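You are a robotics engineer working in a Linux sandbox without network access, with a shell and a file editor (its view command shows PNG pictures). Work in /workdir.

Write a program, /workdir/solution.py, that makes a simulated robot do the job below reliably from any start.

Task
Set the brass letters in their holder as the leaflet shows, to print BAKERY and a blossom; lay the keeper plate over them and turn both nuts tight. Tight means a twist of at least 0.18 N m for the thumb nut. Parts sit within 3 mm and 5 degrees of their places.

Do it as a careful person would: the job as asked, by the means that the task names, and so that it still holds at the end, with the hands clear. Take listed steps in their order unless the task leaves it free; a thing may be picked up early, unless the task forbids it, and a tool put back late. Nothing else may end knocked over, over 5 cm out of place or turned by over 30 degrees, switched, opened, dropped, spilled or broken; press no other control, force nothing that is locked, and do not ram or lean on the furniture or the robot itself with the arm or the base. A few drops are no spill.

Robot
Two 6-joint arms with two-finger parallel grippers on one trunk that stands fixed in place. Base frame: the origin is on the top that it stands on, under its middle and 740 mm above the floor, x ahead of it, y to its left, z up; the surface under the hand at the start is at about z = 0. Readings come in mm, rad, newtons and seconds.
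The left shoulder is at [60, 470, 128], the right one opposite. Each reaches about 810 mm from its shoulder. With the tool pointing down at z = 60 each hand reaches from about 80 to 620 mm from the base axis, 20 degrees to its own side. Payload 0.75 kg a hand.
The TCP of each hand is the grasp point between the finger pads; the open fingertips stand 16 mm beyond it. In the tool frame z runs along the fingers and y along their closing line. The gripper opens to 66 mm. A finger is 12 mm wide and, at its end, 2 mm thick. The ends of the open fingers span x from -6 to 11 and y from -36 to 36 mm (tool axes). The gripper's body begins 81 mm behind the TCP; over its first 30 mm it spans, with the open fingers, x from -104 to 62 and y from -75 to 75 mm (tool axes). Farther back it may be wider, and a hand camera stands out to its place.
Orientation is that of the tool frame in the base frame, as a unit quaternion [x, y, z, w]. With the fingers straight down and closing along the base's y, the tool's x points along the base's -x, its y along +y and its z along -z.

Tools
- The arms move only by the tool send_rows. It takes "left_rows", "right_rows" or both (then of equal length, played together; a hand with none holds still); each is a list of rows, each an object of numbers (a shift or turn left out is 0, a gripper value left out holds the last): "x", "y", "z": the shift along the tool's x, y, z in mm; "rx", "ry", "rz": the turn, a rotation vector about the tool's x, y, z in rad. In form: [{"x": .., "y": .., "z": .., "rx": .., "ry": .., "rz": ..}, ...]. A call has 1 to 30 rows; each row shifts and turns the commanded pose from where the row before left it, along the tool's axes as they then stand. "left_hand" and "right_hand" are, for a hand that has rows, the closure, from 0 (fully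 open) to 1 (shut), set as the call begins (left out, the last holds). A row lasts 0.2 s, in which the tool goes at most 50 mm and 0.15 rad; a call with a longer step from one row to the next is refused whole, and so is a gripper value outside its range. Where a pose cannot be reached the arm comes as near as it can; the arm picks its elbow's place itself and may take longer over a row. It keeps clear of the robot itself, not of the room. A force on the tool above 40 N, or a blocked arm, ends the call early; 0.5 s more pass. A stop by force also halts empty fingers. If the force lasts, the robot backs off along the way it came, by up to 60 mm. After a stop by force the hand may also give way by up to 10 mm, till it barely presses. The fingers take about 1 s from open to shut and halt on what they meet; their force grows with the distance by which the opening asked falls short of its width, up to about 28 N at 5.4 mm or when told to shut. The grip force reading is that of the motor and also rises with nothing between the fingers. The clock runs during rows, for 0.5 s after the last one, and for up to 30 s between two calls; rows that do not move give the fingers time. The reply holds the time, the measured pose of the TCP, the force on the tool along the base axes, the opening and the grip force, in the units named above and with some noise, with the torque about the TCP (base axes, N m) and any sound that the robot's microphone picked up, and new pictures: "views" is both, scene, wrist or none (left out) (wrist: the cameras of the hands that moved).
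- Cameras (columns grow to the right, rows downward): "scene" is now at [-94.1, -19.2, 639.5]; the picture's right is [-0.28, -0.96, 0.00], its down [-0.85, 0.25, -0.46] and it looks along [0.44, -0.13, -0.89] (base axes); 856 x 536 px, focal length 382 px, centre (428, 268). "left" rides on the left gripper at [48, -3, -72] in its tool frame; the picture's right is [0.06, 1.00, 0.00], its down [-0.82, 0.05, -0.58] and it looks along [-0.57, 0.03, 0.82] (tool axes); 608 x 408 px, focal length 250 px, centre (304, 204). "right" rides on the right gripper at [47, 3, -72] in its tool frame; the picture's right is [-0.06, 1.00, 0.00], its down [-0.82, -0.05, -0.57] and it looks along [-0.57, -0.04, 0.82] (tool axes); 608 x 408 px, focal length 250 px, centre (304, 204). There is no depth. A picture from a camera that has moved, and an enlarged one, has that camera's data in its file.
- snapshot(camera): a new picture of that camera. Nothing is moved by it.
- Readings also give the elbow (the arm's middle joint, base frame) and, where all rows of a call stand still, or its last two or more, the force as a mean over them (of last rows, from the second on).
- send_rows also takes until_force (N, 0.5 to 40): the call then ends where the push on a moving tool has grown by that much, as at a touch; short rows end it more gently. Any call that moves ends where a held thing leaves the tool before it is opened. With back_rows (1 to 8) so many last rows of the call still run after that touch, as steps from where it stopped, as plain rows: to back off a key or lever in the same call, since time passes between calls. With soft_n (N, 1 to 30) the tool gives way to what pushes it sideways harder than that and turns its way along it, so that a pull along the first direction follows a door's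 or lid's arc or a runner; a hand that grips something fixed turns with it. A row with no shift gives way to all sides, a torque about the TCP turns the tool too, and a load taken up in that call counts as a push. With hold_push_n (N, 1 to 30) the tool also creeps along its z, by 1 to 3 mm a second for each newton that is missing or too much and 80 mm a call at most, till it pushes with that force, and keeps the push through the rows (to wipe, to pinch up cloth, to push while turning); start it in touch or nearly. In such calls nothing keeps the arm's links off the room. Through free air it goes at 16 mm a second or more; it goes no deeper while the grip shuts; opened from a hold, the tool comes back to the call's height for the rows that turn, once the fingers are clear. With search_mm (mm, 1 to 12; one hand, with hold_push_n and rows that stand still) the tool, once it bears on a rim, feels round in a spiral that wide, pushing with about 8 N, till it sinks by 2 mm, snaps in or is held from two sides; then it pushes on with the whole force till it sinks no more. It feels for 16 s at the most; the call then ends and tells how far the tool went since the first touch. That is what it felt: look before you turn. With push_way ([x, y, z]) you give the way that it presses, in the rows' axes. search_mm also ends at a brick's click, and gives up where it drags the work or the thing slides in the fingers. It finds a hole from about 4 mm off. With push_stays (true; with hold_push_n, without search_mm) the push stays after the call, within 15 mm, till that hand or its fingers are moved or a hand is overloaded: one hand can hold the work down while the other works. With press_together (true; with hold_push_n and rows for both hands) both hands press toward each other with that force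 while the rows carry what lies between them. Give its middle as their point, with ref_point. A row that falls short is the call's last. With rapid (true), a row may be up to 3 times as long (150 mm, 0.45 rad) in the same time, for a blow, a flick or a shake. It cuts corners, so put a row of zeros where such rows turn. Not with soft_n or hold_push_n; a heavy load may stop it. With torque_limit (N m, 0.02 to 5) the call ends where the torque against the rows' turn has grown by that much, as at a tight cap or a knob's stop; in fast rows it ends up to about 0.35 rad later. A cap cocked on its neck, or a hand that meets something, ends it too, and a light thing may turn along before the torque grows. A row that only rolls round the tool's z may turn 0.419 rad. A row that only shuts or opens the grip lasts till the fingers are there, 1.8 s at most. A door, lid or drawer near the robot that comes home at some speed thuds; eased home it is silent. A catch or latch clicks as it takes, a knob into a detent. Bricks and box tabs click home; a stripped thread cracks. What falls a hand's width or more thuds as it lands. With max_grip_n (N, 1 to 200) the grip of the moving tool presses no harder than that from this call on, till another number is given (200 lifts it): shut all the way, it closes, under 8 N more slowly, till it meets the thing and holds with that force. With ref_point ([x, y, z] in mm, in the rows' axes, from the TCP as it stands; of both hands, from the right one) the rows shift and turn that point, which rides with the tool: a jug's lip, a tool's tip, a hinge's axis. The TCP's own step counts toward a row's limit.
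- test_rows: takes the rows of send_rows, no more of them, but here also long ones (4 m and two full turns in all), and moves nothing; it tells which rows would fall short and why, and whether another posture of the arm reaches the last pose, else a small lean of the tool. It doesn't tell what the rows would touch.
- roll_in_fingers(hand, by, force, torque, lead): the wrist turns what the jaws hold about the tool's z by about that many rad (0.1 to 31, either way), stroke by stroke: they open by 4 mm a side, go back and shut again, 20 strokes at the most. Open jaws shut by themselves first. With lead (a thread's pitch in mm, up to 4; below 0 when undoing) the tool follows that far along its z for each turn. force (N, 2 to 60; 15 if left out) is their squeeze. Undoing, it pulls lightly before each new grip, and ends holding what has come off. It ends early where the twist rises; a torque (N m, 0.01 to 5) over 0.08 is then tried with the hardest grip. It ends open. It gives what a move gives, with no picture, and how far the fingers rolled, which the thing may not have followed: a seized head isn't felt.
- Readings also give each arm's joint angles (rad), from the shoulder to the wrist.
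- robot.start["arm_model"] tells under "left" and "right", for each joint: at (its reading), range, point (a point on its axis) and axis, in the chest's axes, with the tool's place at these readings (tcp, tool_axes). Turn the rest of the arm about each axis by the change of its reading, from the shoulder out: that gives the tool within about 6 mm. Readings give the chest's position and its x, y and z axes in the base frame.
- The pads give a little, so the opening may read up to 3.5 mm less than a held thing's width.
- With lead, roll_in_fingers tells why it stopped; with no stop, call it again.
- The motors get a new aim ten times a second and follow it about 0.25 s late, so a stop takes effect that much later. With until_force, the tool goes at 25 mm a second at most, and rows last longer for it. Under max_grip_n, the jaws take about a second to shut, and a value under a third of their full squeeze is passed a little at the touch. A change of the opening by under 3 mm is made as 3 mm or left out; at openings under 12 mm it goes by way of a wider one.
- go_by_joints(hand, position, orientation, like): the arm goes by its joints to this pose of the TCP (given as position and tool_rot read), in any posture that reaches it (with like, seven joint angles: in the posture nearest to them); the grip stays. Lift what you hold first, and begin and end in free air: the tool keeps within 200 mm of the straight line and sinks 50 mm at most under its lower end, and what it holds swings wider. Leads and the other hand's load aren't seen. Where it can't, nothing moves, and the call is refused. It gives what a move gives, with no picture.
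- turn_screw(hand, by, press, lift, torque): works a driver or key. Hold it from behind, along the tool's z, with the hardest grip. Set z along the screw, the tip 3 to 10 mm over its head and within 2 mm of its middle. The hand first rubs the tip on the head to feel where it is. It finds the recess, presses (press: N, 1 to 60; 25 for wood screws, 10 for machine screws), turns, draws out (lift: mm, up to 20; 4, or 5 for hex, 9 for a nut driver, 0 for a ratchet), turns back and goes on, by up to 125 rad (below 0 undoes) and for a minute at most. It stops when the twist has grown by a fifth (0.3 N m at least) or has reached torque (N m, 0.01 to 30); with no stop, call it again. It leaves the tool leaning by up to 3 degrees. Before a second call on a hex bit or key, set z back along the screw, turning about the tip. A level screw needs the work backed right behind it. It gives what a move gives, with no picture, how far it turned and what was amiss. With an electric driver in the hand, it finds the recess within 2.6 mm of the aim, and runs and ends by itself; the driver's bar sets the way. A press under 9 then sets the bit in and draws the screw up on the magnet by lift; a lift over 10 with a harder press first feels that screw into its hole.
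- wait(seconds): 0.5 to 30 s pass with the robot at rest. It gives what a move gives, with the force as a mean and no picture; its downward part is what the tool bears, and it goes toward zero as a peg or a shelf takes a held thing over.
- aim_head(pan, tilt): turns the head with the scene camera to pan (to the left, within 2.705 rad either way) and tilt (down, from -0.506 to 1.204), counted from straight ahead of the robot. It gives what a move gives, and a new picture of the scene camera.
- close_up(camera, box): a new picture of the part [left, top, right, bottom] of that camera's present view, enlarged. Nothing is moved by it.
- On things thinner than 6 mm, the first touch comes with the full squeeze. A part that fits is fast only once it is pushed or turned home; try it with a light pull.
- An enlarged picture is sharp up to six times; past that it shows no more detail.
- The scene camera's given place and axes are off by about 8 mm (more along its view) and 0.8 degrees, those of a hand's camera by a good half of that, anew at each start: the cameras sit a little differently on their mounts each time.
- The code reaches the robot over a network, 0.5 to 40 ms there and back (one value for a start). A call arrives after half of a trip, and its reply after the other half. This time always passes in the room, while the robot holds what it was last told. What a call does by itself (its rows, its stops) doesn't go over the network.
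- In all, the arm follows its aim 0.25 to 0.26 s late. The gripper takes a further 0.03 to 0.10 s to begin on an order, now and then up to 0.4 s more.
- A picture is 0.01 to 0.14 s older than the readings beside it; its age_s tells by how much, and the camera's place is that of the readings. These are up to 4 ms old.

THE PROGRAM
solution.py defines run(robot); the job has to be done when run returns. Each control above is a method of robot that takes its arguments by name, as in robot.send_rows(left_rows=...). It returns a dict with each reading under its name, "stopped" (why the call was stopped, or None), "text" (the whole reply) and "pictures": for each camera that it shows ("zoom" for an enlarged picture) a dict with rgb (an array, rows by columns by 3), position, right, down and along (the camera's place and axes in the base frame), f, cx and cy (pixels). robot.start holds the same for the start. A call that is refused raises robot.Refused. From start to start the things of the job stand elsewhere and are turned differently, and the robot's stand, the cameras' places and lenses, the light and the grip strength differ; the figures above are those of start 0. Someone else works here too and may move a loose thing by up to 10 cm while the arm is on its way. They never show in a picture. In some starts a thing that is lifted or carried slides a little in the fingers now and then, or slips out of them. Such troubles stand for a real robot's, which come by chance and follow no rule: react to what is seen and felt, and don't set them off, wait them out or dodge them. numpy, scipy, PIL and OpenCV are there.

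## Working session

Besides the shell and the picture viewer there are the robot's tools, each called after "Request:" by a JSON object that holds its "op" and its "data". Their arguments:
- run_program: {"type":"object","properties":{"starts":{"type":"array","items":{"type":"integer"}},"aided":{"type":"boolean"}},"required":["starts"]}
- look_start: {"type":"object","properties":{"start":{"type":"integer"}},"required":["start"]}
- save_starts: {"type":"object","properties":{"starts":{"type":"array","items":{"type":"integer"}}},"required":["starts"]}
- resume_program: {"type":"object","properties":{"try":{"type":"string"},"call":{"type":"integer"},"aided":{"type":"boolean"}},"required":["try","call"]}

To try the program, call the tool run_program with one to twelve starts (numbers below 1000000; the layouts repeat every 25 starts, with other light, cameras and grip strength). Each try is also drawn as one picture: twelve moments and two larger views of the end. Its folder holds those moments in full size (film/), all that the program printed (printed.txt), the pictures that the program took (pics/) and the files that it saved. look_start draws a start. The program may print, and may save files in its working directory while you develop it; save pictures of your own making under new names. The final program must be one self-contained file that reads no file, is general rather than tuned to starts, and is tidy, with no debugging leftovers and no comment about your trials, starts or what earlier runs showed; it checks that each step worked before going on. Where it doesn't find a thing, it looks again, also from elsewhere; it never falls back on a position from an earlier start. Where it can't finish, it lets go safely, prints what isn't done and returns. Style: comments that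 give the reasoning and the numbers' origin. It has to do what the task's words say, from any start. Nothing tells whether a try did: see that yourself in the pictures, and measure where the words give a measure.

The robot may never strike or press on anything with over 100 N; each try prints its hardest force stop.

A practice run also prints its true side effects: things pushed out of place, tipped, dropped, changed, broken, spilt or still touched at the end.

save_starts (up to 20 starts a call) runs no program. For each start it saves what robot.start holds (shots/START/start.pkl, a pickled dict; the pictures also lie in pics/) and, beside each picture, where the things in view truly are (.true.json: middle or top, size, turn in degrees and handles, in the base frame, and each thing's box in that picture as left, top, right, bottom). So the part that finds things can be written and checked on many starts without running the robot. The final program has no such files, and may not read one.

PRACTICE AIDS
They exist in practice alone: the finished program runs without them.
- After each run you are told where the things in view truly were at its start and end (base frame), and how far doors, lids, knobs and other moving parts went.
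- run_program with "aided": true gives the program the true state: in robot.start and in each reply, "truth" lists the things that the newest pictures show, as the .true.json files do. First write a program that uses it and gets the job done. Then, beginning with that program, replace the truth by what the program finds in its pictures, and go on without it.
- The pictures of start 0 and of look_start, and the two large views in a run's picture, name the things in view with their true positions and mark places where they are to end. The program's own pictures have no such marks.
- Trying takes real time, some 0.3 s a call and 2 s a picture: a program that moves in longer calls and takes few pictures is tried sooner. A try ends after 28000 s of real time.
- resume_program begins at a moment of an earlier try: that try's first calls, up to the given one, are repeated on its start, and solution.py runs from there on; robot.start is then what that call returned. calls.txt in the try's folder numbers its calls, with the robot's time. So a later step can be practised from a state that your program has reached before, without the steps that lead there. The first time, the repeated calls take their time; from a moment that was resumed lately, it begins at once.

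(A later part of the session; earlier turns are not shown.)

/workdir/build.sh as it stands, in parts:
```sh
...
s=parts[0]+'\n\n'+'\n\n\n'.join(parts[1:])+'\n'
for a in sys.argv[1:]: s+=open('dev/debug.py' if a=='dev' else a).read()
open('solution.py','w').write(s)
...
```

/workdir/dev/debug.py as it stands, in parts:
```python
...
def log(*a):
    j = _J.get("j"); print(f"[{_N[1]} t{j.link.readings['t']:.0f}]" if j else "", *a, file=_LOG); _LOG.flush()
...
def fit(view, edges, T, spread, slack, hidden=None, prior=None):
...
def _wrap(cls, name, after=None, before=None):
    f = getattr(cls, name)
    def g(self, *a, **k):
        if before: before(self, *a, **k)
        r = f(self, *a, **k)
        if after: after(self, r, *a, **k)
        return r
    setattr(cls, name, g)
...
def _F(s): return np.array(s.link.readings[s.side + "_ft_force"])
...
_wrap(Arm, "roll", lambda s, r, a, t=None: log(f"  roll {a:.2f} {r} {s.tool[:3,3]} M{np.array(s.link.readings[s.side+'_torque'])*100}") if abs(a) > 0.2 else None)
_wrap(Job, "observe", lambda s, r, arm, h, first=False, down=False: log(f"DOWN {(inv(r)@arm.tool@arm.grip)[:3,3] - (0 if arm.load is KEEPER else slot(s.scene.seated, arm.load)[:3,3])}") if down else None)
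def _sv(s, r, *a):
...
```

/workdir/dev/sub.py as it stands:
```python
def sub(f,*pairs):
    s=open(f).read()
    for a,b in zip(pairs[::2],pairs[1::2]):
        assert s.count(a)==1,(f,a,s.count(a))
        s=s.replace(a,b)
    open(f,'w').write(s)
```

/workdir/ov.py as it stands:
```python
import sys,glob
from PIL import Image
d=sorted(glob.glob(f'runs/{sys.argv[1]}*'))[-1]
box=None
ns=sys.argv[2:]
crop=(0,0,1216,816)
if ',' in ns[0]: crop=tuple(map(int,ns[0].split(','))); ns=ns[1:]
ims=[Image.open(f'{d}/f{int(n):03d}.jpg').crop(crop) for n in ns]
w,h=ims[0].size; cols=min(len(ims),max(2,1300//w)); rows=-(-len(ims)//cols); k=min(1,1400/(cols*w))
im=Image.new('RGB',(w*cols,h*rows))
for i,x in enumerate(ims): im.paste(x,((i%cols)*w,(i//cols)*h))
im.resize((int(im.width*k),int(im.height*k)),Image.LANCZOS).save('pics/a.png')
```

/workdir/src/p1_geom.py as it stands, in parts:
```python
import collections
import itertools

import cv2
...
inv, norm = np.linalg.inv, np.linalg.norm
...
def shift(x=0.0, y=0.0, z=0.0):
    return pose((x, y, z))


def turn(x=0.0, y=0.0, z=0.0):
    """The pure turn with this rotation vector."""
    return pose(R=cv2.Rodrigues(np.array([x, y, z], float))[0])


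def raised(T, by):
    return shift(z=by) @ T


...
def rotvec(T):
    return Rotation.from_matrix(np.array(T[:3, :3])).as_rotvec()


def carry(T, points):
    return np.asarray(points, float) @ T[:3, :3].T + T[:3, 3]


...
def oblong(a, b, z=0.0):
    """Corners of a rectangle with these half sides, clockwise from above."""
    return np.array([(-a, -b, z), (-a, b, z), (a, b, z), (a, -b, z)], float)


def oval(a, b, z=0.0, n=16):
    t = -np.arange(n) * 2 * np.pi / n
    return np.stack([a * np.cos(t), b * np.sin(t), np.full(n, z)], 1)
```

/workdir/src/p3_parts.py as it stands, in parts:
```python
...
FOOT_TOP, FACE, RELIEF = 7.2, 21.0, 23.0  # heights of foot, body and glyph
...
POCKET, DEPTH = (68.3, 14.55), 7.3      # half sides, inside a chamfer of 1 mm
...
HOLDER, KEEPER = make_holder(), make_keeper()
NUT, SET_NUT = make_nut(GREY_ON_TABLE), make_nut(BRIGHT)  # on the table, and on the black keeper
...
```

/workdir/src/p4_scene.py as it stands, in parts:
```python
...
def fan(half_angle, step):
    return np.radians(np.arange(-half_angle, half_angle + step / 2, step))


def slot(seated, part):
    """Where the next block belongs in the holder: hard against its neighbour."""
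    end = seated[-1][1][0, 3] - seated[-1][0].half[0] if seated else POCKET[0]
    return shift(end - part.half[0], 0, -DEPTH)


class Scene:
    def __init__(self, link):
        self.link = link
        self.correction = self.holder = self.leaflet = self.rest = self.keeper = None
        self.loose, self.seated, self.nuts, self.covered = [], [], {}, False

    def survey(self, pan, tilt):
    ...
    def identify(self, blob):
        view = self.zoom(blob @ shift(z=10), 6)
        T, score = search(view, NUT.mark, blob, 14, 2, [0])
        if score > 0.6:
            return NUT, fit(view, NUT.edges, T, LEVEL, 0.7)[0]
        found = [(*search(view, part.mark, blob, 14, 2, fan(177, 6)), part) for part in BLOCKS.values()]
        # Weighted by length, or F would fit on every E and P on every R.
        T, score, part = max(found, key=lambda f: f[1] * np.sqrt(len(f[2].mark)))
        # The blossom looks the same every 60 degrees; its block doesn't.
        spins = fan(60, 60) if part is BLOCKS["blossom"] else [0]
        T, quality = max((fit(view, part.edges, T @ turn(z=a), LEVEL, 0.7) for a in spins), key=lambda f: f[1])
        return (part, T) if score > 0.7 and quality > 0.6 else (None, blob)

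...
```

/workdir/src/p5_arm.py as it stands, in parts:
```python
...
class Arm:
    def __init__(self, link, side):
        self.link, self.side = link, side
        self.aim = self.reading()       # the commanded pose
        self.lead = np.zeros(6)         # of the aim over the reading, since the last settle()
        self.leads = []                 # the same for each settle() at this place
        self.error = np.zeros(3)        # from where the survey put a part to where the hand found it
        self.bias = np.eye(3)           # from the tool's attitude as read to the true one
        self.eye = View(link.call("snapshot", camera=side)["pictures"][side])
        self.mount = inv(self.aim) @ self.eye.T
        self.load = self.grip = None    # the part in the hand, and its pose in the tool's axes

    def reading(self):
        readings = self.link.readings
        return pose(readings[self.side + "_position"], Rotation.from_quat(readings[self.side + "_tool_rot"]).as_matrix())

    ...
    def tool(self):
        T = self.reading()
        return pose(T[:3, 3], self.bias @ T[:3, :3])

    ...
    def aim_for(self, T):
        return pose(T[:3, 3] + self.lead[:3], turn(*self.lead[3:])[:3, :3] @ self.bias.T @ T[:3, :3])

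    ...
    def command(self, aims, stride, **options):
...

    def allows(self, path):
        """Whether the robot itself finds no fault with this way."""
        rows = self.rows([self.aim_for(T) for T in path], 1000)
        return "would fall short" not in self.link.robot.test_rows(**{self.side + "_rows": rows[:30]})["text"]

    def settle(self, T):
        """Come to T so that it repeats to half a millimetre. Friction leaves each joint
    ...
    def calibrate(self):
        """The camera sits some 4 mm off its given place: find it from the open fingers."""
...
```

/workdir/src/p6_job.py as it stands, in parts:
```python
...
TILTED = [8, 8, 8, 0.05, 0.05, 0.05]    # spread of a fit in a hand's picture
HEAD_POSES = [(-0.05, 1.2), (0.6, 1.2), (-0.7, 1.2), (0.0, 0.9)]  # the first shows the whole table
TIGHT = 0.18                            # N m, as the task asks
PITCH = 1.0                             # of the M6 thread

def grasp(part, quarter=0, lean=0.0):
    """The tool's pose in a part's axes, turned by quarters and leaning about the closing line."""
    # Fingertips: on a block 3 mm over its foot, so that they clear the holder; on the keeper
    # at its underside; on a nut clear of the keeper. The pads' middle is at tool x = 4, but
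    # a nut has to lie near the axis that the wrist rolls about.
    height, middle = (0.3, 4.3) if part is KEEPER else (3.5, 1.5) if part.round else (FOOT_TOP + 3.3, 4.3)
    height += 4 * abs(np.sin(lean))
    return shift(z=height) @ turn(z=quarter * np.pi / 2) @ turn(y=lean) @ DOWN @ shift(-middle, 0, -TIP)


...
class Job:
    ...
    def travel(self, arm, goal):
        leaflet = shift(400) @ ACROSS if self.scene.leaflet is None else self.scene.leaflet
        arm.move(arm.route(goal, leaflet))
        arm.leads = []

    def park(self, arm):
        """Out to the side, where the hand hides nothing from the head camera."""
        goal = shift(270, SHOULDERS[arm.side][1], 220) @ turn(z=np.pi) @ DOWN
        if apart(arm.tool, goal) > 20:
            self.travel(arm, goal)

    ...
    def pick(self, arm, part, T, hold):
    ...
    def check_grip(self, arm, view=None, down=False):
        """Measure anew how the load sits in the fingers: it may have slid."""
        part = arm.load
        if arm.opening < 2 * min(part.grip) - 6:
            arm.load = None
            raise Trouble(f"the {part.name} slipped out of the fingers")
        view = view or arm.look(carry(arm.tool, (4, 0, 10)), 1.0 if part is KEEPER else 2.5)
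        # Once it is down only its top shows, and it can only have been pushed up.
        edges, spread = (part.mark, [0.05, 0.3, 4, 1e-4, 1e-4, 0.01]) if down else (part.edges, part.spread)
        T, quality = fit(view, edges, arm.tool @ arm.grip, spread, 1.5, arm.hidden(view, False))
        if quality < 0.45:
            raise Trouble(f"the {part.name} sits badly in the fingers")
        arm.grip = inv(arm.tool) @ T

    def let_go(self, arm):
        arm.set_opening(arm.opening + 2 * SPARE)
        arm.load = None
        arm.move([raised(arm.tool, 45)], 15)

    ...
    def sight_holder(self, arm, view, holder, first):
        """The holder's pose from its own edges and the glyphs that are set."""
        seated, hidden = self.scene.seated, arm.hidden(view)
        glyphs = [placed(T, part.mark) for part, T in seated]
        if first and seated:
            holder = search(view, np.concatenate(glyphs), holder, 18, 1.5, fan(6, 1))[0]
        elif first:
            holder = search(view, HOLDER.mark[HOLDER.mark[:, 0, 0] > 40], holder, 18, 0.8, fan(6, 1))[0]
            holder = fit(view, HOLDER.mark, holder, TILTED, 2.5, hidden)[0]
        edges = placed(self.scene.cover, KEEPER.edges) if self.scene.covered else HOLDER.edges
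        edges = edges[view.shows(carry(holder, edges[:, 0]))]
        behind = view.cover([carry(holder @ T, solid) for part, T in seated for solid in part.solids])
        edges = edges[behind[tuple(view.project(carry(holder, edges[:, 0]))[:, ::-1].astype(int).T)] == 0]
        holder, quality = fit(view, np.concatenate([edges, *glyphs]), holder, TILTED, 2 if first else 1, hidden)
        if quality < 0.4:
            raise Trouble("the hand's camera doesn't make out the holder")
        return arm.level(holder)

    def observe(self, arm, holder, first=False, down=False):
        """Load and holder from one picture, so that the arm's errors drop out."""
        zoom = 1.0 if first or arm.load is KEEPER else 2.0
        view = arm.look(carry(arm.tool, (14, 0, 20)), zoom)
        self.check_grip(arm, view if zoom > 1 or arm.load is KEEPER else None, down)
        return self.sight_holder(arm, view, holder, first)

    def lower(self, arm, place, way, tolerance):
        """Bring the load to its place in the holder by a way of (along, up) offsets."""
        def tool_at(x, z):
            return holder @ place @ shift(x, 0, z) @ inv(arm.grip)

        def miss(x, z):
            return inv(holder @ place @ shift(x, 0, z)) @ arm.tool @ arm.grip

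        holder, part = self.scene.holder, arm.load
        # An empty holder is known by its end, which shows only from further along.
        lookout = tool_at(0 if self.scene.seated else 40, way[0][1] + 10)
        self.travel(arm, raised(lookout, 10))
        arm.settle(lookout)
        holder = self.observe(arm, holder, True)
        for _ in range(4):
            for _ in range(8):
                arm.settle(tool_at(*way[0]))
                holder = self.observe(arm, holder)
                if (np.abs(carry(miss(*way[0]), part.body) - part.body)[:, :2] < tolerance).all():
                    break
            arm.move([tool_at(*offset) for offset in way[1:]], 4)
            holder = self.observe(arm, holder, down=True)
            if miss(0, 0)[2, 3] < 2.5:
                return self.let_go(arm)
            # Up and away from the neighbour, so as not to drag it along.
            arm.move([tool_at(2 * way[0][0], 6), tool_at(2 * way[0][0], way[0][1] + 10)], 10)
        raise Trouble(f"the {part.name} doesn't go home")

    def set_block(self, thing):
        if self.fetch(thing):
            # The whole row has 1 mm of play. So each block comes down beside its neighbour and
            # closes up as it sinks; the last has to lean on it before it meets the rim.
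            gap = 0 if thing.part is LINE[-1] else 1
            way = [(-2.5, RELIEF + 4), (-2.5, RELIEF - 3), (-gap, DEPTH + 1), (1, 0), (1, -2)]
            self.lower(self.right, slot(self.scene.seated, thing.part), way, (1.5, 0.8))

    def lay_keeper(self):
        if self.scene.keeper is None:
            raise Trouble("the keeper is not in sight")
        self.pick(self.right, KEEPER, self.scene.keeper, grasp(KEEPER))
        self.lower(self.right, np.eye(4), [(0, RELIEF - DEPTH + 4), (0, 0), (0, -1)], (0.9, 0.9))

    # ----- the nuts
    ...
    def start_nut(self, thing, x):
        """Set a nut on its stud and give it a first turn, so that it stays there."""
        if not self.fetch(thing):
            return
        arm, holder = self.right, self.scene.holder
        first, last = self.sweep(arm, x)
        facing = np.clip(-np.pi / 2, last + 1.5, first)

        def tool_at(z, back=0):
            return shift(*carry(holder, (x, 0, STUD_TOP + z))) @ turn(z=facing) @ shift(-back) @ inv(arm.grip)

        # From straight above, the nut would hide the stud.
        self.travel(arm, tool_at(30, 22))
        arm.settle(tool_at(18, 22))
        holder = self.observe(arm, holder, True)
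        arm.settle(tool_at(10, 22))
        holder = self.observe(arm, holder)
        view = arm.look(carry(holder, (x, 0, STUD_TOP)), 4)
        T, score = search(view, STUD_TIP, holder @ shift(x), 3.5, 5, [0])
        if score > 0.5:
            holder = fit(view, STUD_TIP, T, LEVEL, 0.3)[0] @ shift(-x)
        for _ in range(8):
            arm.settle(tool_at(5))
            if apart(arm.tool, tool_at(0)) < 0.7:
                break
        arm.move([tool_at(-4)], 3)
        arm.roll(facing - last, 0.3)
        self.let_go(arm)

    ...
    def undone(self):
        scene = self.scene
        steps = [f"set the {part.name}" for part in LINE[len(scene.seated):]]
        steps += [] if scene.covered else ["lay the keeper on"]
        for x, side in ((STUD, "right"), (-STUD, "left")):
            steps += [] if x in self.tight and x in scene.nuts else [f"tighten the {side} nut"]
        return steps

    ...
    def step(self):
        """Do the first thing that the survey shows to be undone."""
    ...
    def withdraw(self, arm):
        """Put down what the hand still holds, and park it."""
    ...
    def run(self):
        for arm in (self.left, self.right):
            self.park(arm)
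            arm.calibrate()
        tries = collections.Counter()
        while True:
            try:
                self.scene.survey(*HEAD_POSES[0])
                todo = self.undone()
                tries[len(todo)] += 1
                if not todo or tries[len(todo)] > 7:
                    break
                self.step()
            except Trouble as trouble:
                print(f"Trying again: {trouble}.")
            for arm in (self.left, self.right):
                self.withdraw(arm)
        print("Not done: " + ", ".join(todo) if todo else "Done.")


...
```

```bash
cd /workdir; sed -n 505,652p runs/017_start0/log.txt | cut -c1-190
```

```text
[367 t570]  move right [ 160.3 -108.8   37.2] err [0.4 1.  2.4] r[0.3 0.  0.3] F[0.1 1.6 1.5]
[368 t570]   fit109 check_grip q0.72 d [0.  0.2 0.9] r[-0.   0.   0.1]
[368 t570]   grip [  4.1   0.1 -14.7] r[-0.1  0.5 -0.6] w47.2
[368 t570]   fit110 sight_holder q0.98 d [ 0.   0.4 -0.7] r[-0.3  0.   0. ]
[368 t570]   level [ 160.7 -113.    21.9] h-91.4 tilt[0. 0.] bias [ 1.  -0.1 -0. ] load [-1.1  0.2  3. ] r[0.3 0.2 0.4]
[368 t570] DOWN [-1.1  0.2  3. ]
[369 t571]  move right [ 160.6 -108.8   66.2] err [ -1.1   0.4 -11.2] r[-0.2 -0.2  0.5] F[ 0.6 10.  -7.3]
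[370 t573]  settle right [ 160.6 -108.8   56.2] err [-0.4  0.8 -0.6] r[ 0.1 -0.3 -0.1] lead [-5.2 -2.4 -3. ] F[1.1 0.5 1.2]
[371 t573]   fit111 check_grip q0.77 d [-0.3 -0.1 -0.9] r[-0.2 -9.5 -0.4]
[371 t573]   grip [  3.8   0.1 -15.6] r[-0.4 -9.1 -1. ] w47.2
[371 t573]   fit112 sight_holder q0.97 d [ 0.9 -0.8  0.6] r[-1.   0.1  0. ]
[371 t573]   level [ 160.5 -114.    22.5] h-91.4 tilt[0. 0.] bias [ 0.9 -1.2 -0. ] load [-2.1  0.1 17.6] r[ 1.1 -9.6 -0.7]
[372 t576]  settle right [ 160.3 -112.7   58.2] err [ 0.  -1.4 -0.6] r[-0.3  0.3 -0.1] lead [-5.4 -0.4 -2.9] F[0.1 1.  0.5]
[373 t576]   fit113 check_grip q0.77 d [-0.4 -0.1 -0. ] r[0.8 0.6 0.1]
[373 t576]   grip [  3.3  -0.  -15.7] r[ 0.4 -8.5 -0.9] w47.2
[373 t576]   fit114 sight_holder q0.91 d [-0.3  0.4 -0.2] r[0.3 0.1 0.1]
[373 t576]   level [ 160.7 -113.8   22.3] h-91.3 tilt[ 0. -0.] bias [ 0.8 -0.9 -0. ] load [ 1.2 -0.5 19.3] r[ 0.3  0.2 -0.1]
[374 t578]  settle right [ 160.9 -112.8   58. ] err [-0.8 -2.3  0.2] r[-0.1  0.3  0.3] lead [-4.7  0.8 -3.5] F[ 0.2 -1.5  0.4]
[375 t578]   fit115 check_grip q0.77 d [-0.2  0.  -0.1] r[0.3 0.  0. ]
[375 t578]   grip [  3.2  -0.  -15.8] r[ 0.7 -8.5 -0.8] w47.2
[375 t578]   fit116 sight_holder q0.91 d [-0.   0.1 -0.2] r[ 0.2  0.2 -0. ]
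[375 t578]   level [ 160.7 -113.9   22.1] h-91.3 tilt[ 0. -0.] bias [ 0.6 -0.7 -0. ] load [ 2.1 -0.8 20. ] r[-0.3 -0.4  0.3]
[376 t580]  settle right [ 160.9 -113.1   57.9] err [ 1.2  0.3 -0. ] r[ 0.2 -0.3 -0.1] lead [-6.4 -1.1 -3.2] F[-0.3  0.9  1.1]
[377 t580]   fit117 check_grip q0.77 d [ 0.3 -0.   0.1] r[-0.2  0.  -0. ]
[377 t580]   grip [  3.5  -0.  -15.7] r[ 0.5 -8.5 -0.9] w47.2
[377 t580]   fit118 sight_holder q0.93 d [-0.1 -0.3  0.2] r[-1.3 -0.1  0.1]
[377 t580]   level [ 161.2 -113.8   22.3] h-91.2 tilt[-0.  0.] bias [ 0.7 -2.   0. ] load [ 0.   1.1 19.6] r[ 1.3  0.4 -0.2]
[378 t582]  settle right [ 161.4 -112.7   58. ] err [ 0.4  0.5 -0.2] r[0.1 0.  0.1] lead [-5.8 -1.2 -3. ] F[0.3 0.9 0.9]
[379 t582]   fit119 check_grip q0.72 d [-0.2  0.  -0. ] r[ 0.2 -0.   0. ]
[379 t582]   grip [  3.3  -0.  -15.8] r[ 0.6 -8.5 -0.8] w47.2
[379 t582]   fit120 sight_holder q0.93 d [-0.2 -0.5  0.1] r[ 0.2  0.  -0. ]
[379 t582]   level [ 160.7 -113.6   22.4] h-91.2 tilt[ 0. -0.] bias [ 0.7 -1.8  0. ] load [-0.5  1.  19.3] r[-0.   0.1  0.2]
[380 t584]  settle right [ 160.8 -112.7   58.2] err [0.5 0.2 0.6] r[ 0.1  0.1 -0. ] lead [-6.  -0.7 -3.8] F[0.2 0.5 1.8]
[381 t584]   fit121 check_grip q0.77 d [-0.1  0.  -0. ] r[-0.1 -0.  -0. ]
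[381 t584]   grip [  3.3   0.  -15.8] r[ 0.5 -8.5 -0.8] w47.2
[381 t584]   fit122 sight_holder q0.94 d [ 0.1  0.7 -0.2] r[0.8 0.  0.1]
[381 t584]   level [ 160.8 -113.7   22.2] h-91.2 tilt[ 0. -0.] bias [ 0.7 -1.  -0. ] load [-0.4  0.1 20.5] r[-1.   0.  -0.1]
[382 t586]  move right [ 161.  -112.8   37.3] err [0.  1.9 2.8] r[ 0.7 -0.4  0.2] F[2.5 1.2 0.8]
[383 t586]   fit123 check_grip q0.62 d [-0.  -0.   1.7] r[ 0.   0.  -0.4]
[383 t586]   grip [  3.   -0.  -14.1] r[ 0.5 -8.5 -1.2] w47.6
[383 t586]   fit124 sight_holder q0.97 d [ 0.4  0.1 -0.6] r[ 0.2 -0.3 -0.2]
[383 t586]   level [ 160.8 -114.    21.5] h-91.4 tilt[-0. -0.] bias [ 1.  -0.7 -0. ] load [-2.5 -0.   4.1] r[ 0.1  1.  -0. ]
[383 t586] DOWN [-2.5 -0.   4.1]
[384 t587]  move right [ 161.  -113.1   65.6] err [ -0.9   2.7 -10. ] r[-0.3 -0.1  0.1] F[ 1.8  9.9 -7. ]
[385 t589]  settle right [ 161.  -113.1   55.6] err [-0.1  2.9  1.6] r[ 0.7 -0.3 -0.2] lead [-5.7 -3.5 -4.9] F[0.6 2.9 1.1]
[386 t589]   fit125 check_grip q0.73 d [ 0.5  0.2 -0.7] r[  0.7 -10.    0.2]
[386 t589]   grip [  3.6   0.1 -14.8] r[  1.1 -18.5  -1. ] w47.2
[386 t589]   fit126 sight_holder q0.95 d [-0.3 -0.6  0.4] r[-1.   0.2  0.1]
[386 t589]   level [ 160.9 -113.9   21.9] h-91.2 tilt[0. 0.] bias [ 0.8 -1.7  0. ] load [-2.4  0.3 20.1] r[ 1.9 -9.5 -0.2]
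[387 t591]  settle right [ 161.  -115.2   56.8] err [ 0.2 -1.7 -0.1] r[-0.2  0.2  0.2] lead [-6.2  0.1 -3.6] F[-0.2  0.3  1.4]
[388 t591]   fit127 check_grip q0.78 d [-0.2 -0.1 -0. ] r[0.5 0.2 0. ]
[388 t591]   grip [  3.4   0.1 -14.9] r[  1.6 -18.3  -1. ] w47.2
[388 t591]   fit128 sight_holder q0.91 d [-0.4  0.4  0.3] r[ 0.1  0.1 -0. ]
[388 t591]   level [ 161.2 -113.6   22.2] h-91.3 tilt[ 0. -0.] bias [ 0.6 -1.6  0. ] load [ 1.9 -0.2 19.3] r[ 0.2 -0.1  0.2]
[389 t593]  settle right [ 161.4 -115.    57.1] err [ 0.3 -1.6 -2. ] r[-0.4  0.3  0. ] lead [-6.2  0.3 -1.9] F[-0.1  0.3  1.1]
[390 t593]   fit129 check_grip q0.73 d [-0.3  0.  -0. ] r[ 0.  -0.1 -0. ]
[390 t593]   grip [  3.1   0.1 -15. ] r[  1.6 -18.4  -0.9] w47.2
[390 t593]   fit130 sight_holder q0.91 d [-0.   0.1 -0.2] r[ 0.7 -0.1  0. ]
[390 t593]   level [ 160.9 -113.5   22. ] h-91.2 tilt[-0. -0.] bias [ 0.7 -0.9 -0. ] load [ 1.5  0.3 17.9] r[-0.9 -0.3  0. ]
[391 t596]  settle right [ 161.1 -115.2   56.9] err [ 0.8 -0.8 -1.5] r[-0.5  0.   0.3] lead [-6.8 -0.2 -2.1] F[ 0.4 -1.3  0.2]
[392 t596]   fit131 check_grip q0.75 d [ 0. -0. -0.] r[ 0.1  0.  -0. ]
[392 t596]   grip [  3.1   0.1 -15. ] r[  1.7 -18.4  -0.9] w47.2
[392 t596]   fit132 sight_holder q0.89 d [ 0.1 -0.3  0. ] r[-0.7 -0.   0. ]
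[392 t596]   level [ 161.  -113.6   22. ] h-91.2 tilt[-0.  0.] bias [ 0.7 -1.6  0. ] load [ 0.8  0.8 18.2] r[ 0.8 -0.4  0.2]
[393 t598]  settle right [ 161.3 -115.3   56.9] err [-1.3 -0.8 -0.4] r[-0.2 -0.2  0.2] lead [-4.9 -0.  -2.7] F[0.6 0.  1.1]
[394 t598]   fit133 check_grip q0.78 d [0.1 0.  0.1] r[-0.3 -0.   0. ]
[394 t598]   grip [  3.3   0.1 -14.9] r[  1.4 -18.4  -1. ] w47.2
[394 t598]   fit134 sight_holder q0.92 d [-0.   0.1 -0.2] r[ 0.8  0.  -0.1]
[394 t598]   level [ 160.6 -113.6   21.8] h-91.3 tilt[ 0. -0.] bias [ 0.7 -0.8 -0. ] load [ 1.  -1.  19.6] r[-0.9 -0.3  0.3]
[395 t600]  settle right [ 160.8 -115.2   56.6] err [-1.4 -0.8  0.1] r[0.2 0.1 0. ] lead [-4.6  0.9 -2.6] F[0.4 0.  0.3]
[396 t600]   fit135 check_grip q0.79 d [0. 0. 0.] r[-0.1 -0.   0. ]
[396 t600]   grip [  3.3   0.1 -14.8] r[  1.3 -18.4  -1. ] w47.2
[396 t600]   fit136 sight_holder q0.89 d [0.1 0.3 0. ] r[0.2 0.  0. ]
[396 t600]   level [ 160.8 -113.7   21.8] h-91.3 tilt[ 0. -0.] bias [ 0.7 -0.6 -0. ] load [ 0.7 -1.7 19.8] r[-0.3  0.1  0. ]
[397 t602]  settle right [ 161.  -115.3   56.6] err [-0.6  0.1  1.3] r[ 0.1  0.2 -0.3] lead [-5.   0.2 -3.6] F[1.5 0.1 1.9]
[398 t602]   fit137 check_grip q0.78 d [-0. -0. -0.] r[ 0.1 -0.  -0. ]
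[398 t602]   grip [  3.3   0.1 -14.9] r[  1.4 -18.4  -1. ] w47.2
[398 t602]   fit138 sight_holder q0.91 d [ 0.  -0.3  0.1] r[-0.1 -0.  -0.1]
[398 t602]   level [ 160.6 -113.7   21.9] h-91.4 tilt[-0.  0.] bias [ 0.7 -0.7 -0. ] load [-0.1 -0.5 20.9] r[-0.1  0.1 -0.2]
[399 t604]  settle right [ 160.8 -115.3   56.7] err [ 1.  -0.6 -0.8] r[ 0.3 -0.3  0.2] lead [-6.3  0.8 -1.9] F[1.2 0.6 0.7]
[400 t604]   fit139 check_grip q0.76 d [-0.1 -0.  -0. ] r[ 0.3  0.  -0. ]
[400 t604]   grip [  3.2   0.1 -14.9] r[  1.6 -18.4  -0.9] w47.2
[400 t604]   fit140 sight_holder q0.90 d [-0.1 -0.2 -0.2] r[-0.8 -0.   0. ]
[400 t604]   level [ 160.9 -113.6   21.7] h-91.3 tilt[0. 0.] bias [ 0.7 -1.5  0. ] load [ 0.6  1.  19. ] r[1.4 0.3 0.1]
[401 t606]  move right [ 161.2 -115.2   35.9] err [-0.8  3.3  8. ] r[ 0.8 -0.3  0.1] F[ 0.2 -6.5 15. ]
[402 t606]   fit141 check_grip q0.42 d [-0.  -0.1  0.1] r[0.  0.  0.9]
[402 t606] TROUBLE the keeper sits badly in the fingers
[403 t607]  move right [ 160.4 -111.9   78.9] err [ -4.4  -4.9 -10.2] r[-2.   0.8  0.2] F[-0.1  0.7 -4.2]
[403 t607] PUT right [ 255.2 -193.1   14. ] h-91.0 tilt[-0.  0.]
[404 t610]  move right [ 255.4 -194.9   69.2] err [-1.9  1.   0.7] r[-0.3  0.2  0.3] F[0.9 0.7 1.1]
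[405 t612]  settle right [ 255.4 -194.9   43.2] err [-0.4  1.9  0.7] r[ 0.1  0.5 -0.2] lead [-5.9 -1.1 -2.6] F[ 0.6 -0.7  1.3]
[406 t613]  move right [ 255.4 -194.9   37.2] err [-0.8 -0.2  1.3] r[-0.  -0.1 -0.1] F[0.5 0.1 2.6]
[407 t613]  move right [ 255.4 -194.9   34.2] err [-0.8 -0.3  0.1] r[ 0.  -0.2  0. ] F[0.2 0.9 1.2]
[408 t614]  move right [ 255.4 -194.9   31.2] err [-0.7 -0.4  0.8] r[ 0.  -0.2 -0.1] F[ 1.2 -0.3  1.7]
[409 t615]  move right [ 255.4 -194.9   28.2] err [-0.9  0.5  1.7] r[-0.  -0.1 -0. ] F[-0.4 -0.2  3.1]
[410 t616]  move right [ 255.4 -194.9   25.2] err [-0.6  1.5  3.5] r[ 0.4 -0.2  0.1] F[-0.3 -1.1  8.7]
[411 t618]  opening 61.2 -> 61.2
[412 t620]  move right [ 254.1 -192.6   74.2] err [-5.8 -7.  -8. ] r[-1.2  0.8  0.5] F[ 1.  0. -4.]
[413 t624]  move right [ 270. -470.  220.] err [-7.5 -0.5 -7.9] r[0.6 0.4 1. ] F[-3.7  0.8 -2.8]
[416 t625] SURVEY holder [ 159.8 -111.7   21. ] h-89.9 tilt[ 0. -0.] keeper [ 253.7 -193.    14. ] h-89.0 tilt[-0.  0.] cov False nuts [] leaflet [ 387.5 -150.     0. ] h-102.0 tilt[0. 0.]
[416 t625]    seated B:-0.06,-0.4,0.4 A:-0.14,-0.4,0.3 K:-0.23,-0.4,0.1 E:-0.12,-0.4,0.3 R:-0.15,-0.4,0.0 Y:-0.39,-0.4,0.0 bl:-1.03,-0.4,-0.0
[416 t625]    loose nut:288,-358,0 ?:-77,-340,-0 P:70,80,-86 nut:101,334,-3 ?:-83,420,-0 ?:137,420,-0
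[416 t625] PICK right keeper [ 253.7 -193.    14. ] h-89.0 tilt[-0.  0.] hold [-4.3  0.  16.3] r[-0.  0.  0.]
[417 t631]  move right [ 253.6 -188.7   65. ] err [ 2.  -0.8  1.2] r[ 0.2 -0.2 -0.1] F[0.8 1.3 1.7]
[418 t632]  opening 62.0 -> 61.2
[419 t634]  settle right [ 253.6 -188.7   60. ] err [-1.1 -0.4  0.7] r[ 0.1 -0.3 -0.3] lead [-4.8 -0.6 -3.3] F[0.2 0.7 1.9]
[420 t634]   search sight s0.40 d [2.7 0.7 0. ] r[-0.   0.  -1.5]
[420 t634]   fit142 sight q0.76 d [-1.3 -0.2 -0.2] r[0.4 0.  0.1]
[420 t634]   level [ 253.9 -194.3   13.8] h-90.4 tilt[ 0. -0.] bias [ 0.6 -1.1  0. ]
[421 t637]  settle right [ 253.9 -190.    39.8] err [ 0.8 -0.3 -1.6] r[0.2 0.  0.3] lead [-5.6 -0.3 -1.8] F[-0.1  1.2  2.3]
[422 t637]   fit143 sight q0.83 d [-0.3 -0.1  0.4] r[ 0.3 -0.1 -0.2]
[422 t637]   level [ 253.6 -193.9   14.2] h-90.6 tilt[-0. -0.] bias [ 0.8 -0.8 -0. ]
[423 t638]  move right [ 253.7 -189.6   30.5] err [-0.2  0.7  1.5] r[-0.1  0.3  0.5] F[0.7 0.7 1.4]
[424 t639]  opening 0.0 -> 47.2
[425 t641]  move right [ 253.2 -189.4   86.1] err [-4.2 -5.4 -9.6] r[-1.7  1.1  0.2] F[-0.7 -0.1 -3.5]
[426 t641]   fit144 check_grip q0.88 d [-0.3  0.1 -0.6] r[-0.1  0.4 -0. ]
[426 t641]   grip [  4.1   0.1 -17.5] r[ 0.1  0.5 -0.5] w47.2
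[427 t644]  move right [ 159.7 -107.4   78.2] err [ 0.1 -1.3  0.5] r[-0.7  0.1  0.9] F[-0.1  0.2 -0.3]
[428 t646]  settle right [ 159.7 -107.4   68.2] err [-0.4 -0.9  1.6] r[-0.3 -0.   0.1] lead [-5.2  0.5 -3.4] F[-0.2  1.   1. ]
[429 t646]   fit145 check_grip q0.83 d [-0.1 -0.   0.2] r[-0.  -0.1 -0. ]
[429 t646]   grip [  4.    0.  -17.3] r[ 0.1  0.4 -0.5] w47.2
[429 t646]   search sight_holder s0.68 d [3.3 0.7 0. ] r[ 0. -0. -1.]
[429 t646]   fit146 sight_holder q0.96 d [ 0.5 -0.7  1.6] r[-0.9 -0.4 -0.4]
[429 t646]   level [ 160.5 -115.2   22.6] h-91.3 tilt[-0.  0.] bias [ 1.1 -1.7  0. ] load [-2.7 -0.9 30. ] r[ 0.9 -0.1  1.4]
[430 t648]  settle right [ 160.6 -111.1   59.6] err [ 0.8 -0.1 -0.8] r[ 0.  -0.  -0.2] lead [-6.   0.6 -2.6] F[0.5 1.  1. ]
[431 t648]   fit147 check_grip q0.73 d [-0.5 -0.1 -0.1] r[ 0.4 -0.1 -0. ]
[431 t648]   grip [  3.5  -0.  -17.4] r[ 0.5  0.3 -0.5] w47.2
[431 t648]   fit148 sight_holder q0.95 d [ 0.4  0.5 -0. ] r[ 1.5 -0.1  0. ]
[431 t648]   level [ 160.  -115.5   22.6] h-91.3 tilt[-0. -0.] bias [ 1.2 -0.2 -0. ] load [-0.7  0.8 18.9] r[-1.  -0.  -0.2]
[432 t650]  settle right [ 160.3 -111.9   59.6] err [-1.1  1.7  0.7] r[ 0.   0.  -0.1] lead [-4.5 -1.1 -3.6] F[0.6 0.3 0.3]
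[433 t650]   fit149 check_grip q0.75 d [ 0.1 -0.  -0.1] r[0.1 0.1 0. ]
[433 t650]   grip [  3.6  -0.1 -17.4] r[ 0.7  0.4 -0.5] w47.2
[433 t650]   fit150 sight_holder q0.97 d [-0.3  0.1 -0.1] r[ 0.5  0.1 -0. ]
[433 t650]   level [ 159.8 -115.3   22.5] h-91.3 tilt[ 0. -0.] bias [ 1.1  0.3 -0. ] load [-1.4 -1.1 20.3] r[-0.3 -0.  -0. ]
[434 t652]  settle right [ 160.1 -111.6   59.7] err [ 0.1  0.5 -0.8] r[ 0.   0.2 -0. ] lead [-5.3 -0.5 -2.4] F[-0.1  1.2  0.5]
[435 t652]   fit151 check_grip q0.71 d [0.  0.  0.1] r[-0. -0. -0.]
[435 t652]   grip [  3.7  -0.  -17.4] r[ 0.6  0.4 -0.5] w47.2
[435 t652]   fit152 sight_holder q0.96 d [0.1 0.3 0. ] r[ 0.1  0.1 -0. ]
[435 t652]   level [ 160.  -115.5   22.6] h-91.4 tilt[ 0. -0.] bias [ 1.   0.4 -0. ] load [-0.6 -0.2 19. ] r[-0.4 -0.1  0. ]
[436 t654]  move right [ 160.3 -111.7   38.9] err [0.4 2.7 6.9] r[ 0.8 -0.2  0.4] F[ 0.   1.9 11.7]
[437 t654]   fit153 check_grip q0.41 d [0.  0.1 3.1] r[-0.  -0.   0.8]
[437 t654] TROUBLE the keeper sits badly in the fingers
[438 t655]  move right [ 160.7 -109.    80.8] err [ -4.   -3.5 -10.3] r[-1.4  0.2  0.7] F[ 0.2  3.4 -4.8]
[438 t655] PUT right [ 255.2 -193.1   14. ] h-91.0 tilt[-0.  0.]
[439 t658]   reply send_rows {} | right joints allow a turn about the tool's z of: [3.491, -2.443] stopped in row 8 (right hand): the held thing left the tool; the commanded pose is now the 
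[439 t658] TROUBLE the right arm was stopped: stopped in row 8 (right hand): the held thing left the tool; the commanded pose is now the measured one
Traceback (most recent call last):
  File "solution.py", line 1202, in run
```

```bash
cd /workdir; python3 ov.py 017_start0 109 123 141 153
```

```text
(no output)
```

View /workdir/pics/a.png

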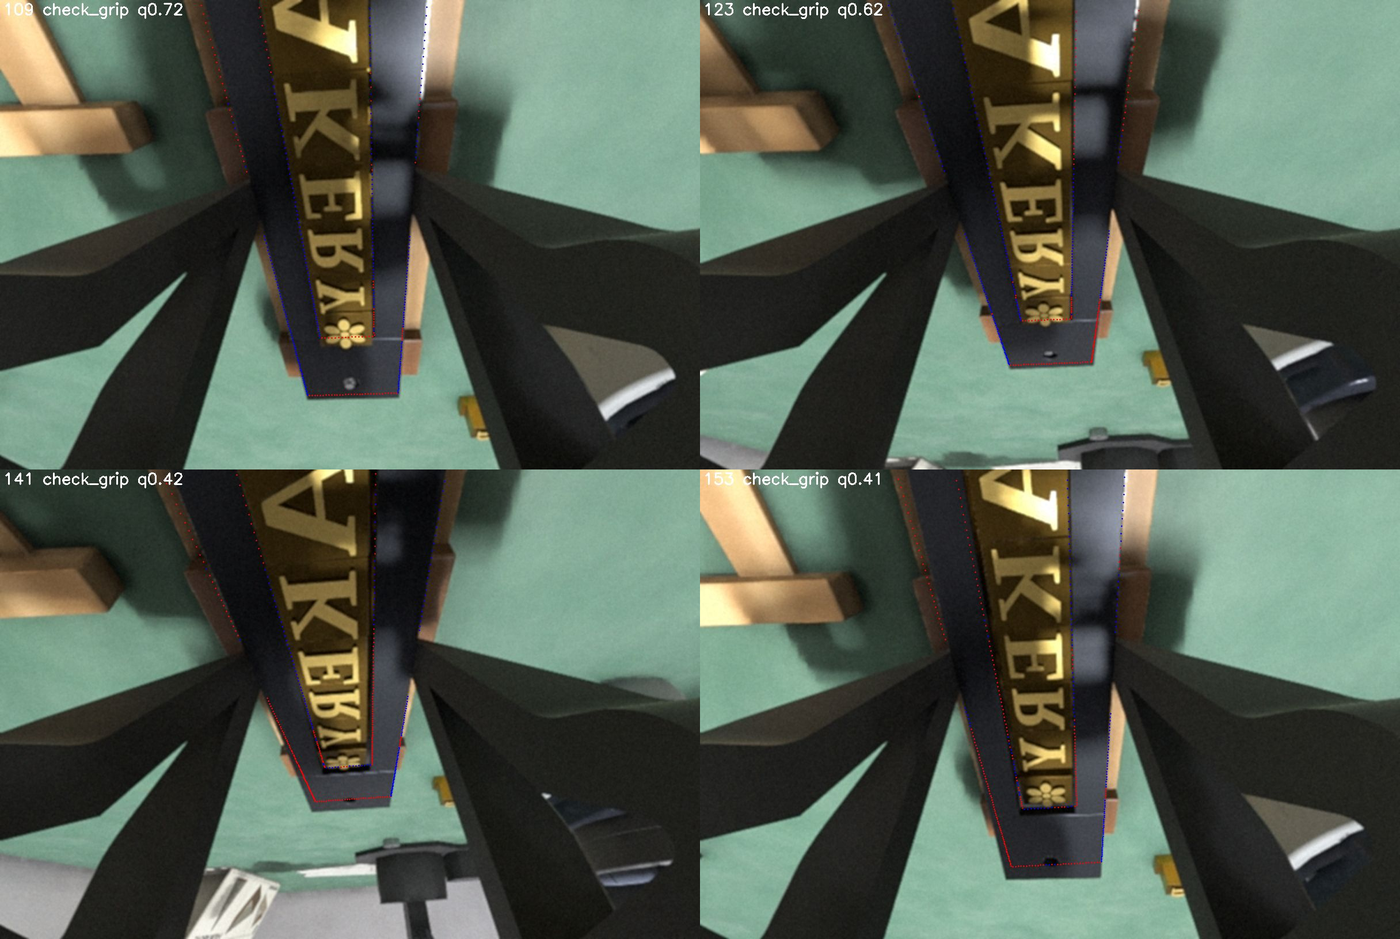

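```bash
cd /workdir; grep -n -B14 -m1 "doesn't make out" runs/017_start15/log.txt | cut -c1-190;  grep -n -B8 -m1 "doesn't make out" runs/017_start4/log.txt | cut -c1-190
```

```text
682-[603 t943]  settle right [177.3 -44.7  34.9] err [-0.3 -0.2  0.4] r[-0.1 -0.   0.1] lead [-2.  -0.9 -4.5] F[0.2 1.3 2.1]
683-[604 t943]   fit124 sight q0.88 d [ 0.3  0.2 -0.4] r[-0.  -0.2 -0. ]
684-[604 t943]   level [179.  -44.9   2.9] h-14.5 tilt[-0. -0.] bias [ 0.7  0.8 -0. ]
685-[605 t944]  move right [177.5 -44.5  22.4] err [0.2 0.8 0.1] r[-0.  -0.2  0.2] F[0.4 1.8 2.2]
686-[606 t946]  opening 0.0 -> 24.8
687-[607 t948]  move right [177.6 -43.6  77. ] err [ -2.4  -5.  -16. ] r[-2.1  0.5  0. ] F[ 0.5 -0.5 -4.2]
688-[608 t948]   fit125 check_grip q0.89 d [-0.2  0.1 -0.2] r[-0.1  0.  -0. ]
689-[608 t948]   grip [  1.4   0.1 -19.3] r[-0.1  0.2 -0.3] w24.8
690-[609 t952]  move right [109.5  65.7  83.3] err [ -1.7  -2.  -18.1] r[-2.3  0.2  1.2] F[ 0.7 12.  -0.3]
691-[610 t954]  settle right [109.5  65.7  71.3] err [-0.6  0.5 -2.5] r[-0.4 -0.2  0. ] lead [-1.4 -1.4 -1.9] F[0.2 0.7 1.3]
692-[612 t954]   fit126 check_grip q0.95 d [-0.4  0.  -0.5] r[ 0.1 -0.6 -0. ]
693-[612 t954]   grip [  1.    0.1 -19.8] r[ 0.  -0.4 -0.3] w24.1
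694-[612 t954]   search sight_holder s0.02 d [-18.  -14.7  -0. ] r[-0. -0.  5.]
695-[612 t954]   fit127 sight_holder q0.15 d [-0.2 -2.1 -3.5] r[ 1.  -1.1 -1. ]
696:[612 t954] TROUBLE the hand's camera doesn't make out the holder
714-[605 t978]   fit131 check_grip q0.92 d [-0.2 -0.1 -0.2] r[-0.1  0.   0. ]
715-[605 t978]   grip [  0.4  -0.1 -19.7] r[-0.2  0.1 -0.2] w24.5
716-[606 t982]  move right [110.2  64.8  83.8] err [ -3.3  -3.6 -13.9] r[-1.7  0.   1.3] F[ 1.9 11.1 -0.5]
717-[607 t984]  settle right [110.2  64.8  71.8] err [-1.1 -3.6 -2.4] r[-0.7 -0.1  0.2] lead [ 0.2 -0.2 -0.4] F[-0.5 -1.6 -0.2]
718-[609 t984]   fit132 check_grip q0.90 d [0.1 0.1 0.1] r[ 0.3 -0.3  0. ]
719-[609 t984]   grip [  0.5  -0.  -19.6] r[ 0.1 -0.2 -0.2] w24.5
720-[609 t984]   search sight_holder s0.04 d [-18.  18.  -0.] r[ 0.  0. -6.]
721-[609 t984]   fit133 sight_holder q0.11 d [ 0.9  1.  -3.4] r[ 0.5 -0.2 -0.3]
722:[609 t984] TROUBLE the hand's camera doesn't make out the holder
```

```bash
cd /workdir; python3 ov.py 017_start15 126 127; grep -n "stud\|STUD\|start_nut" runs/017_start15/log.txt | head
```

```text
512:[372 t591]   search start_nut s0.96 d [0.8 0.2 0. ] r[-0. -0. -0.]
513:[372 t591]   fit105 start_nut q1.00 d [-0.  0. -0.] r[ 0.  -0.   0.3]
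```

View /workdir/pics/a.png

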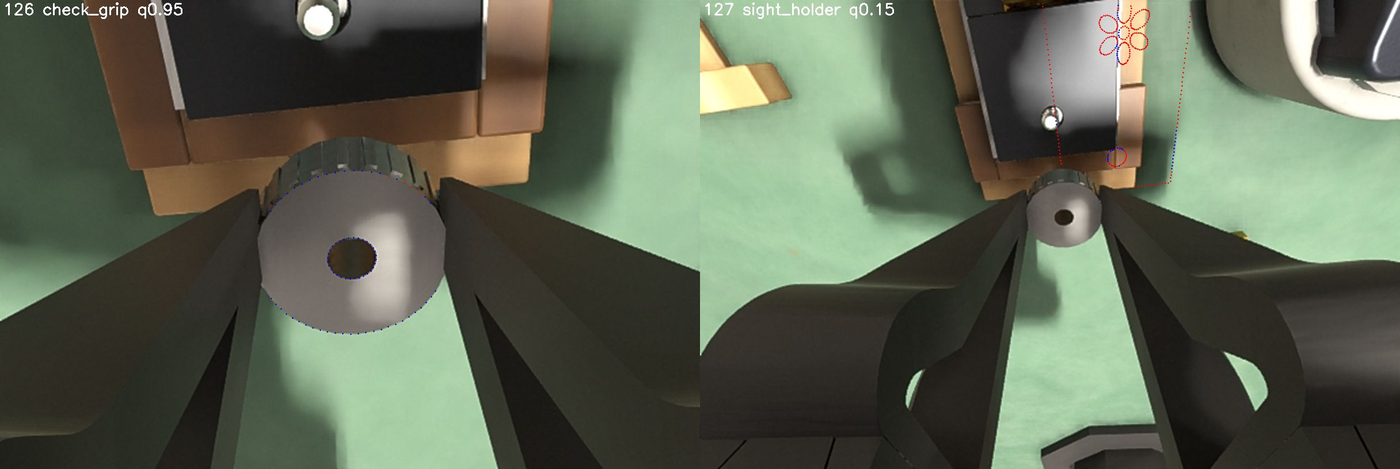

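```bash
cd /workdir; cat > /tmp/e.py <<'EOF'
exec(open('dev/sub.py').read())
sub('src/p4_scene.py', "if score > 0.6:\n            return NUT", "if score > 0.5:\n            return NUT",
 "self.correction = self.holder = self.leaflet = self.rest = self.keeper = None",
 "self.view = self.correction = self.holder = self.leaflet = self.rest = self.keeper = self.cover = None")
sub('src/p5_arm.py', '''                self.aim = self.reading()
                raise Trouble''', '''                self.aim = self.reading()
                if "left the tool" in reply["stopped"]:
                    self.load = None
                raise Trouble''',
'''    def allows(self, path):
        """Whether the robot itself finds no fault with this way."""
        rows = self.rows([self.aim_for(T) for T in path], 1000)
        return "would fall short" not in self.link.robot.test_rows(**{self.side + "_rows": rows[:30]})["text"]

''', '''    def stir(self, radius):
        """Once round the present aim; friction swallows the first 4 mm of the radius."""
        self.command([shift(*p) @ self.aim for p in oval(radius, radius)[np.arange(-1, 16)]] + [self.aim], 5)

''')
sub('src/p6_job.py',
'''    # Fingertips: on a block 3 mm over its foot, so that they clear the holder; on the keeper
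    # at its underside; on a nut''','''    # Fingertips: on a block 3 mm over its foot, so that they clear the holder; on the keeper
    # just below its underside; on a nut''',
"(0.3, 4.3) if part is KEEPER", "(-1.5, 4.3) if part is KEEPER",
'''        # Once it is down only its top shows, and it can only have been pushed up.
        edges, spread = (part.mark, [0.05, 0.3, 4, 1e-4, 1e-4, 0.01]) if down else (part.edges, part.spread)
        T, quality = fit(view, edges, arm.tool @ arm.grip, spread, 1.5, arm.hidden(view, False))
        if quality < 0.45:
''','''        # Of a block in the holder only the top shows, and it can only have been pushed up.
        edges, spread = (part.mark, [0.05, 0.3, 4, 1e-4, 1e-4, 0.01]) if down else (part.edges, part.spread)
        before, hidden = arm.tool @ arm.grip, arm.hidden(view, False)
        T, quality = fit(view, edges, before, spread, 1.5, hidden)
        if quality < 0.6 and not down:
            slid = [before @ shift(x, 0, z) @ turn(y=a) for x in (-4, 0, 4) for z in (0, -4) for a in fan(8, 8)]
            T, quality = max((fit(view, edges, guess, spread, 1.5, hidden) for guess in slid), key=lambda f: f[1])
        if quality < 0.45:
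''',
'''        holder, quality = fit(view, np.concatenate([edges, *glyphs]), holder, TILTED, 2 if first else 1, hidden)
''','''        # The arm's tilt error hardly changes over a short way, and one picture tells it only to a degree.
        spread, slack = (TILTED, 2) if first else ([3, 3, 3, 0.003, 0.003, 0.02], 1.2)
        holder, quality = fit(view, np.concatenate([edges, *glyphs]), holder, spread, slack, hidden)
''',
'''    def lower(self, arm, place, way, tolerance):
        """Bring the load to its place in the holder by a way of (along, up) offsets."""
''','''    def lower(self, arm, place, way, tolerance, home, stirs=()):
        """Bring the load to its place in the holder by a way of (along, up) offsets. It is
        let go once both its ends are lower than home; else it is stirred, or tried anew."""
''',
'''            holder = self.observe(arm, holder, down=True)
            if miss(0, 0)[2, 3] < 2.5:
                return self.let_go(arm)
''','''            for radius in (0, *stirs):
                if radius:
                    arm.stir(radius)
                holder = self.observe(arm, holder, down=part is not KEEPER)
                if carry(miss(0, 0), oblong(part.half[0], 0))[:, 2].max() < home:
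                    return self.let_go(arm)
''',
"way, (1.5, 0.8))", "way, (1.5, 0.8), 2.7)",
'''        self.lower(self.right, np.eye(4), [(0, RELIEF - DEPTH + 4), (0, 0), (0, -1)], (0.9, 0.9))
''','''        # Its window is only 2 mm longer than the row. Once below the blocks' faces it drops by itself.
        (first, A), (last, B) = self.scene.seated[0], self.scene.seated[-1]
        middle = shift(np.clip((A[0, 3] + first.half[0] + B[0, 3] - last.half[0]) / 2, -0.5, 0.5))
        way = [(0, RELIEF - DEPTH + 3), (0, 1), (0, 0)]
        self.lower(self.right, middle @ OFFSET, way, (0.9, 1.0), FACE - DEPTH - 5, (5, 7, 9))
''',
'''        # From straight above, the nut would hide the stud.
        self.travel(arm, tool_at(30, 22))
        arm.settle(tool_at(18, 22))
        holder = self.observe(arm, holder, True)
        arm.settle(tool_at(10, 22))
''','''        # First from where the glyphs show; then from beside the stud, which the nut would hide.
        back = 17 if x > 0 else -40
        self.travel(arm, tool_at(30, back))
        arm.settle(tool_at(18, back))
        holder = self.observe(arm, holder, True)
        arm.settle(tool_at(10, 17))
''',
"PITCH = 1.0 ", "OFFSET = np.eye(4)\nPITCH = 1.0 ",
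'''        tries = collections.Counter()
        while True:
            try:
                self.scene.survey(*HEAD_POSES[0])
                todo = self.undone()
                tries[len(todo)] += 1
                if not todo or tries[len(todo)] > 7:
                    break
                self.step()
            except Trouble as trouble:
                print(f"Trying again: {trouble}.")
            for arm in (self.left, self.right):
                self.withdraw(arm)
        print("Not done: " + ", ".join(todo) if todo else "Done.")
''','''        rounds = collections.Counter()  # by the number of steps that are left
        while max(rounds.values(), default=0) < 8:
            try:
                for arm in (self.left, self.right):
                    self.withdraw(arm)
                self.scene.survey(*HEAD_POSES[0])
                if not self.undone():
                    return print("Done.")
                self.step()
            except (Trouble, self.link.robot.Refused) as trouble:
                print(f"Trying again: {trouble}.")
            rounds[len(self.undone())] += 1
        for arm in (self.left, self.right):
            with contextlib.suppress(Trouble, self.link.robot.Refused):
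                self.withdraw(arm)
        print("Not done: " + ", ".join(self.undone()))
''')
sub('src/p0_head.py') if False else None
sub('src/p1_geom.py', "import collections\n", "import collections\nimport contextlib\n") if 'import collections' in open('src/p1_geom.py').read() else sub('src/p0_head.py', "import collections\n", "import collections\nimport contextlib\n")
sub('dev/debug.py', '''(inv(r)@arm.tool@arm.grip)[:3,3] - (0 if arm.load is KEEPER else slot(s.scene.seated, arm.load)[:3,3])}") if down else None)''',
 '''(inv(r)@arm.tool@arm.grip)[:3,3] - slot(s.scene.seated, arm.load)[:3,3]}") if down and arm.load is not KEEPER and (inv(r)@arm.tool@arm.grip)[2,3] < 2 else log(f"DOWN {np.r_[(inv(r)@arm.tool@arm.grip)[:3,3], np.degrees(rotvec(inv(r)@arm.tool@arm.grip))]}") if arm.load is KEEPER and (inv(r)@arm.tool@arm.grip)[2,3] < 15.5 else None)
_wrap(Arm, "stir", lambda s, r, a: log(f"STIR {a} {s.tool[:3,3]} F{_F(s)}"))''')
EOF
python3 /tmp/e.py; cat build.sh; grep -n "^3[45][0-9] " runs/017_start0/calls.txt | cut -c1-100 | head -12
```

```text
#!/bin/bash
# ./build.sh [dev]
cd /workdir
python3 - "$@" <<'PY'
import glob,sys
parts=[open(f).read().strip('\n') for f in sorted(glob.glob('src/p*.py'))]
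s=parts[0]+'\n\n'+'\n\n\n'.join(parts[1:])+'\n'
for a in sys.argv[1:]: s+=open('dev/debug.py' if a=='dev' else a).read()
open('solution.py','w').write(s)
compile(s,'solution.py','exec'); print(len(s.split('\n')),'lines')
PY
340:340 527.4 s close_up
341:341 529.9 s send_rows
342:342 529.9 s close_up
343:343 532.7 s send_rows
344:344 534.1 s send_rows
345:345 536.0 s send_rows
346:346 537.1 s send_rows
347:347 542.8 s send_rows
348:348 543.9 s aim_head
349:349 544.5 s close_up
350:350 544.7 s close_up
351:351 544.9 s close_up
```

```bash
cd /workdir; cat > dev/k1.py <<'EOF'
def run(robot):
    global OFFSET
    j = _J["j"] = Job(robot)
    for arm in (j.left, j.right): j.park(arm); arm.calibrate()
    for off in [(0,0,0),(1.5,0,0),(-1.5,0,0),(0,1.8,0),(0,-1.8,0),(0,0,1.2),(0,0,-1.2),(1.2,1.2,0.8),(-1.2,-1.2,0.8),(2.5,0,0),(0,3,0)]:
        OFFSET = shift(off[0], off[1]) @ turn(z=np.radians(off[2]))
        log("NUT OFFSET", off)
        try:
            j.scene.survey(*HEAD_POSES[0])
            j.lay_keeper()
            j.withdraw(j.right)
            j.scene.survey(*HEAD_POSES[0])
            log("NUT covered", j.scene.covered)
            j.pick(j.right, KEEPER, raised(j.scene.holder, 0), grasp(KEEPER))
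        except Trouble as t: pass
        try: j.withdraw(j.right)
        except Trouble as t: j.withdraw(j.right)
EOF
./build.sh dev dev/k1.py
```

```text
1244 lines
```

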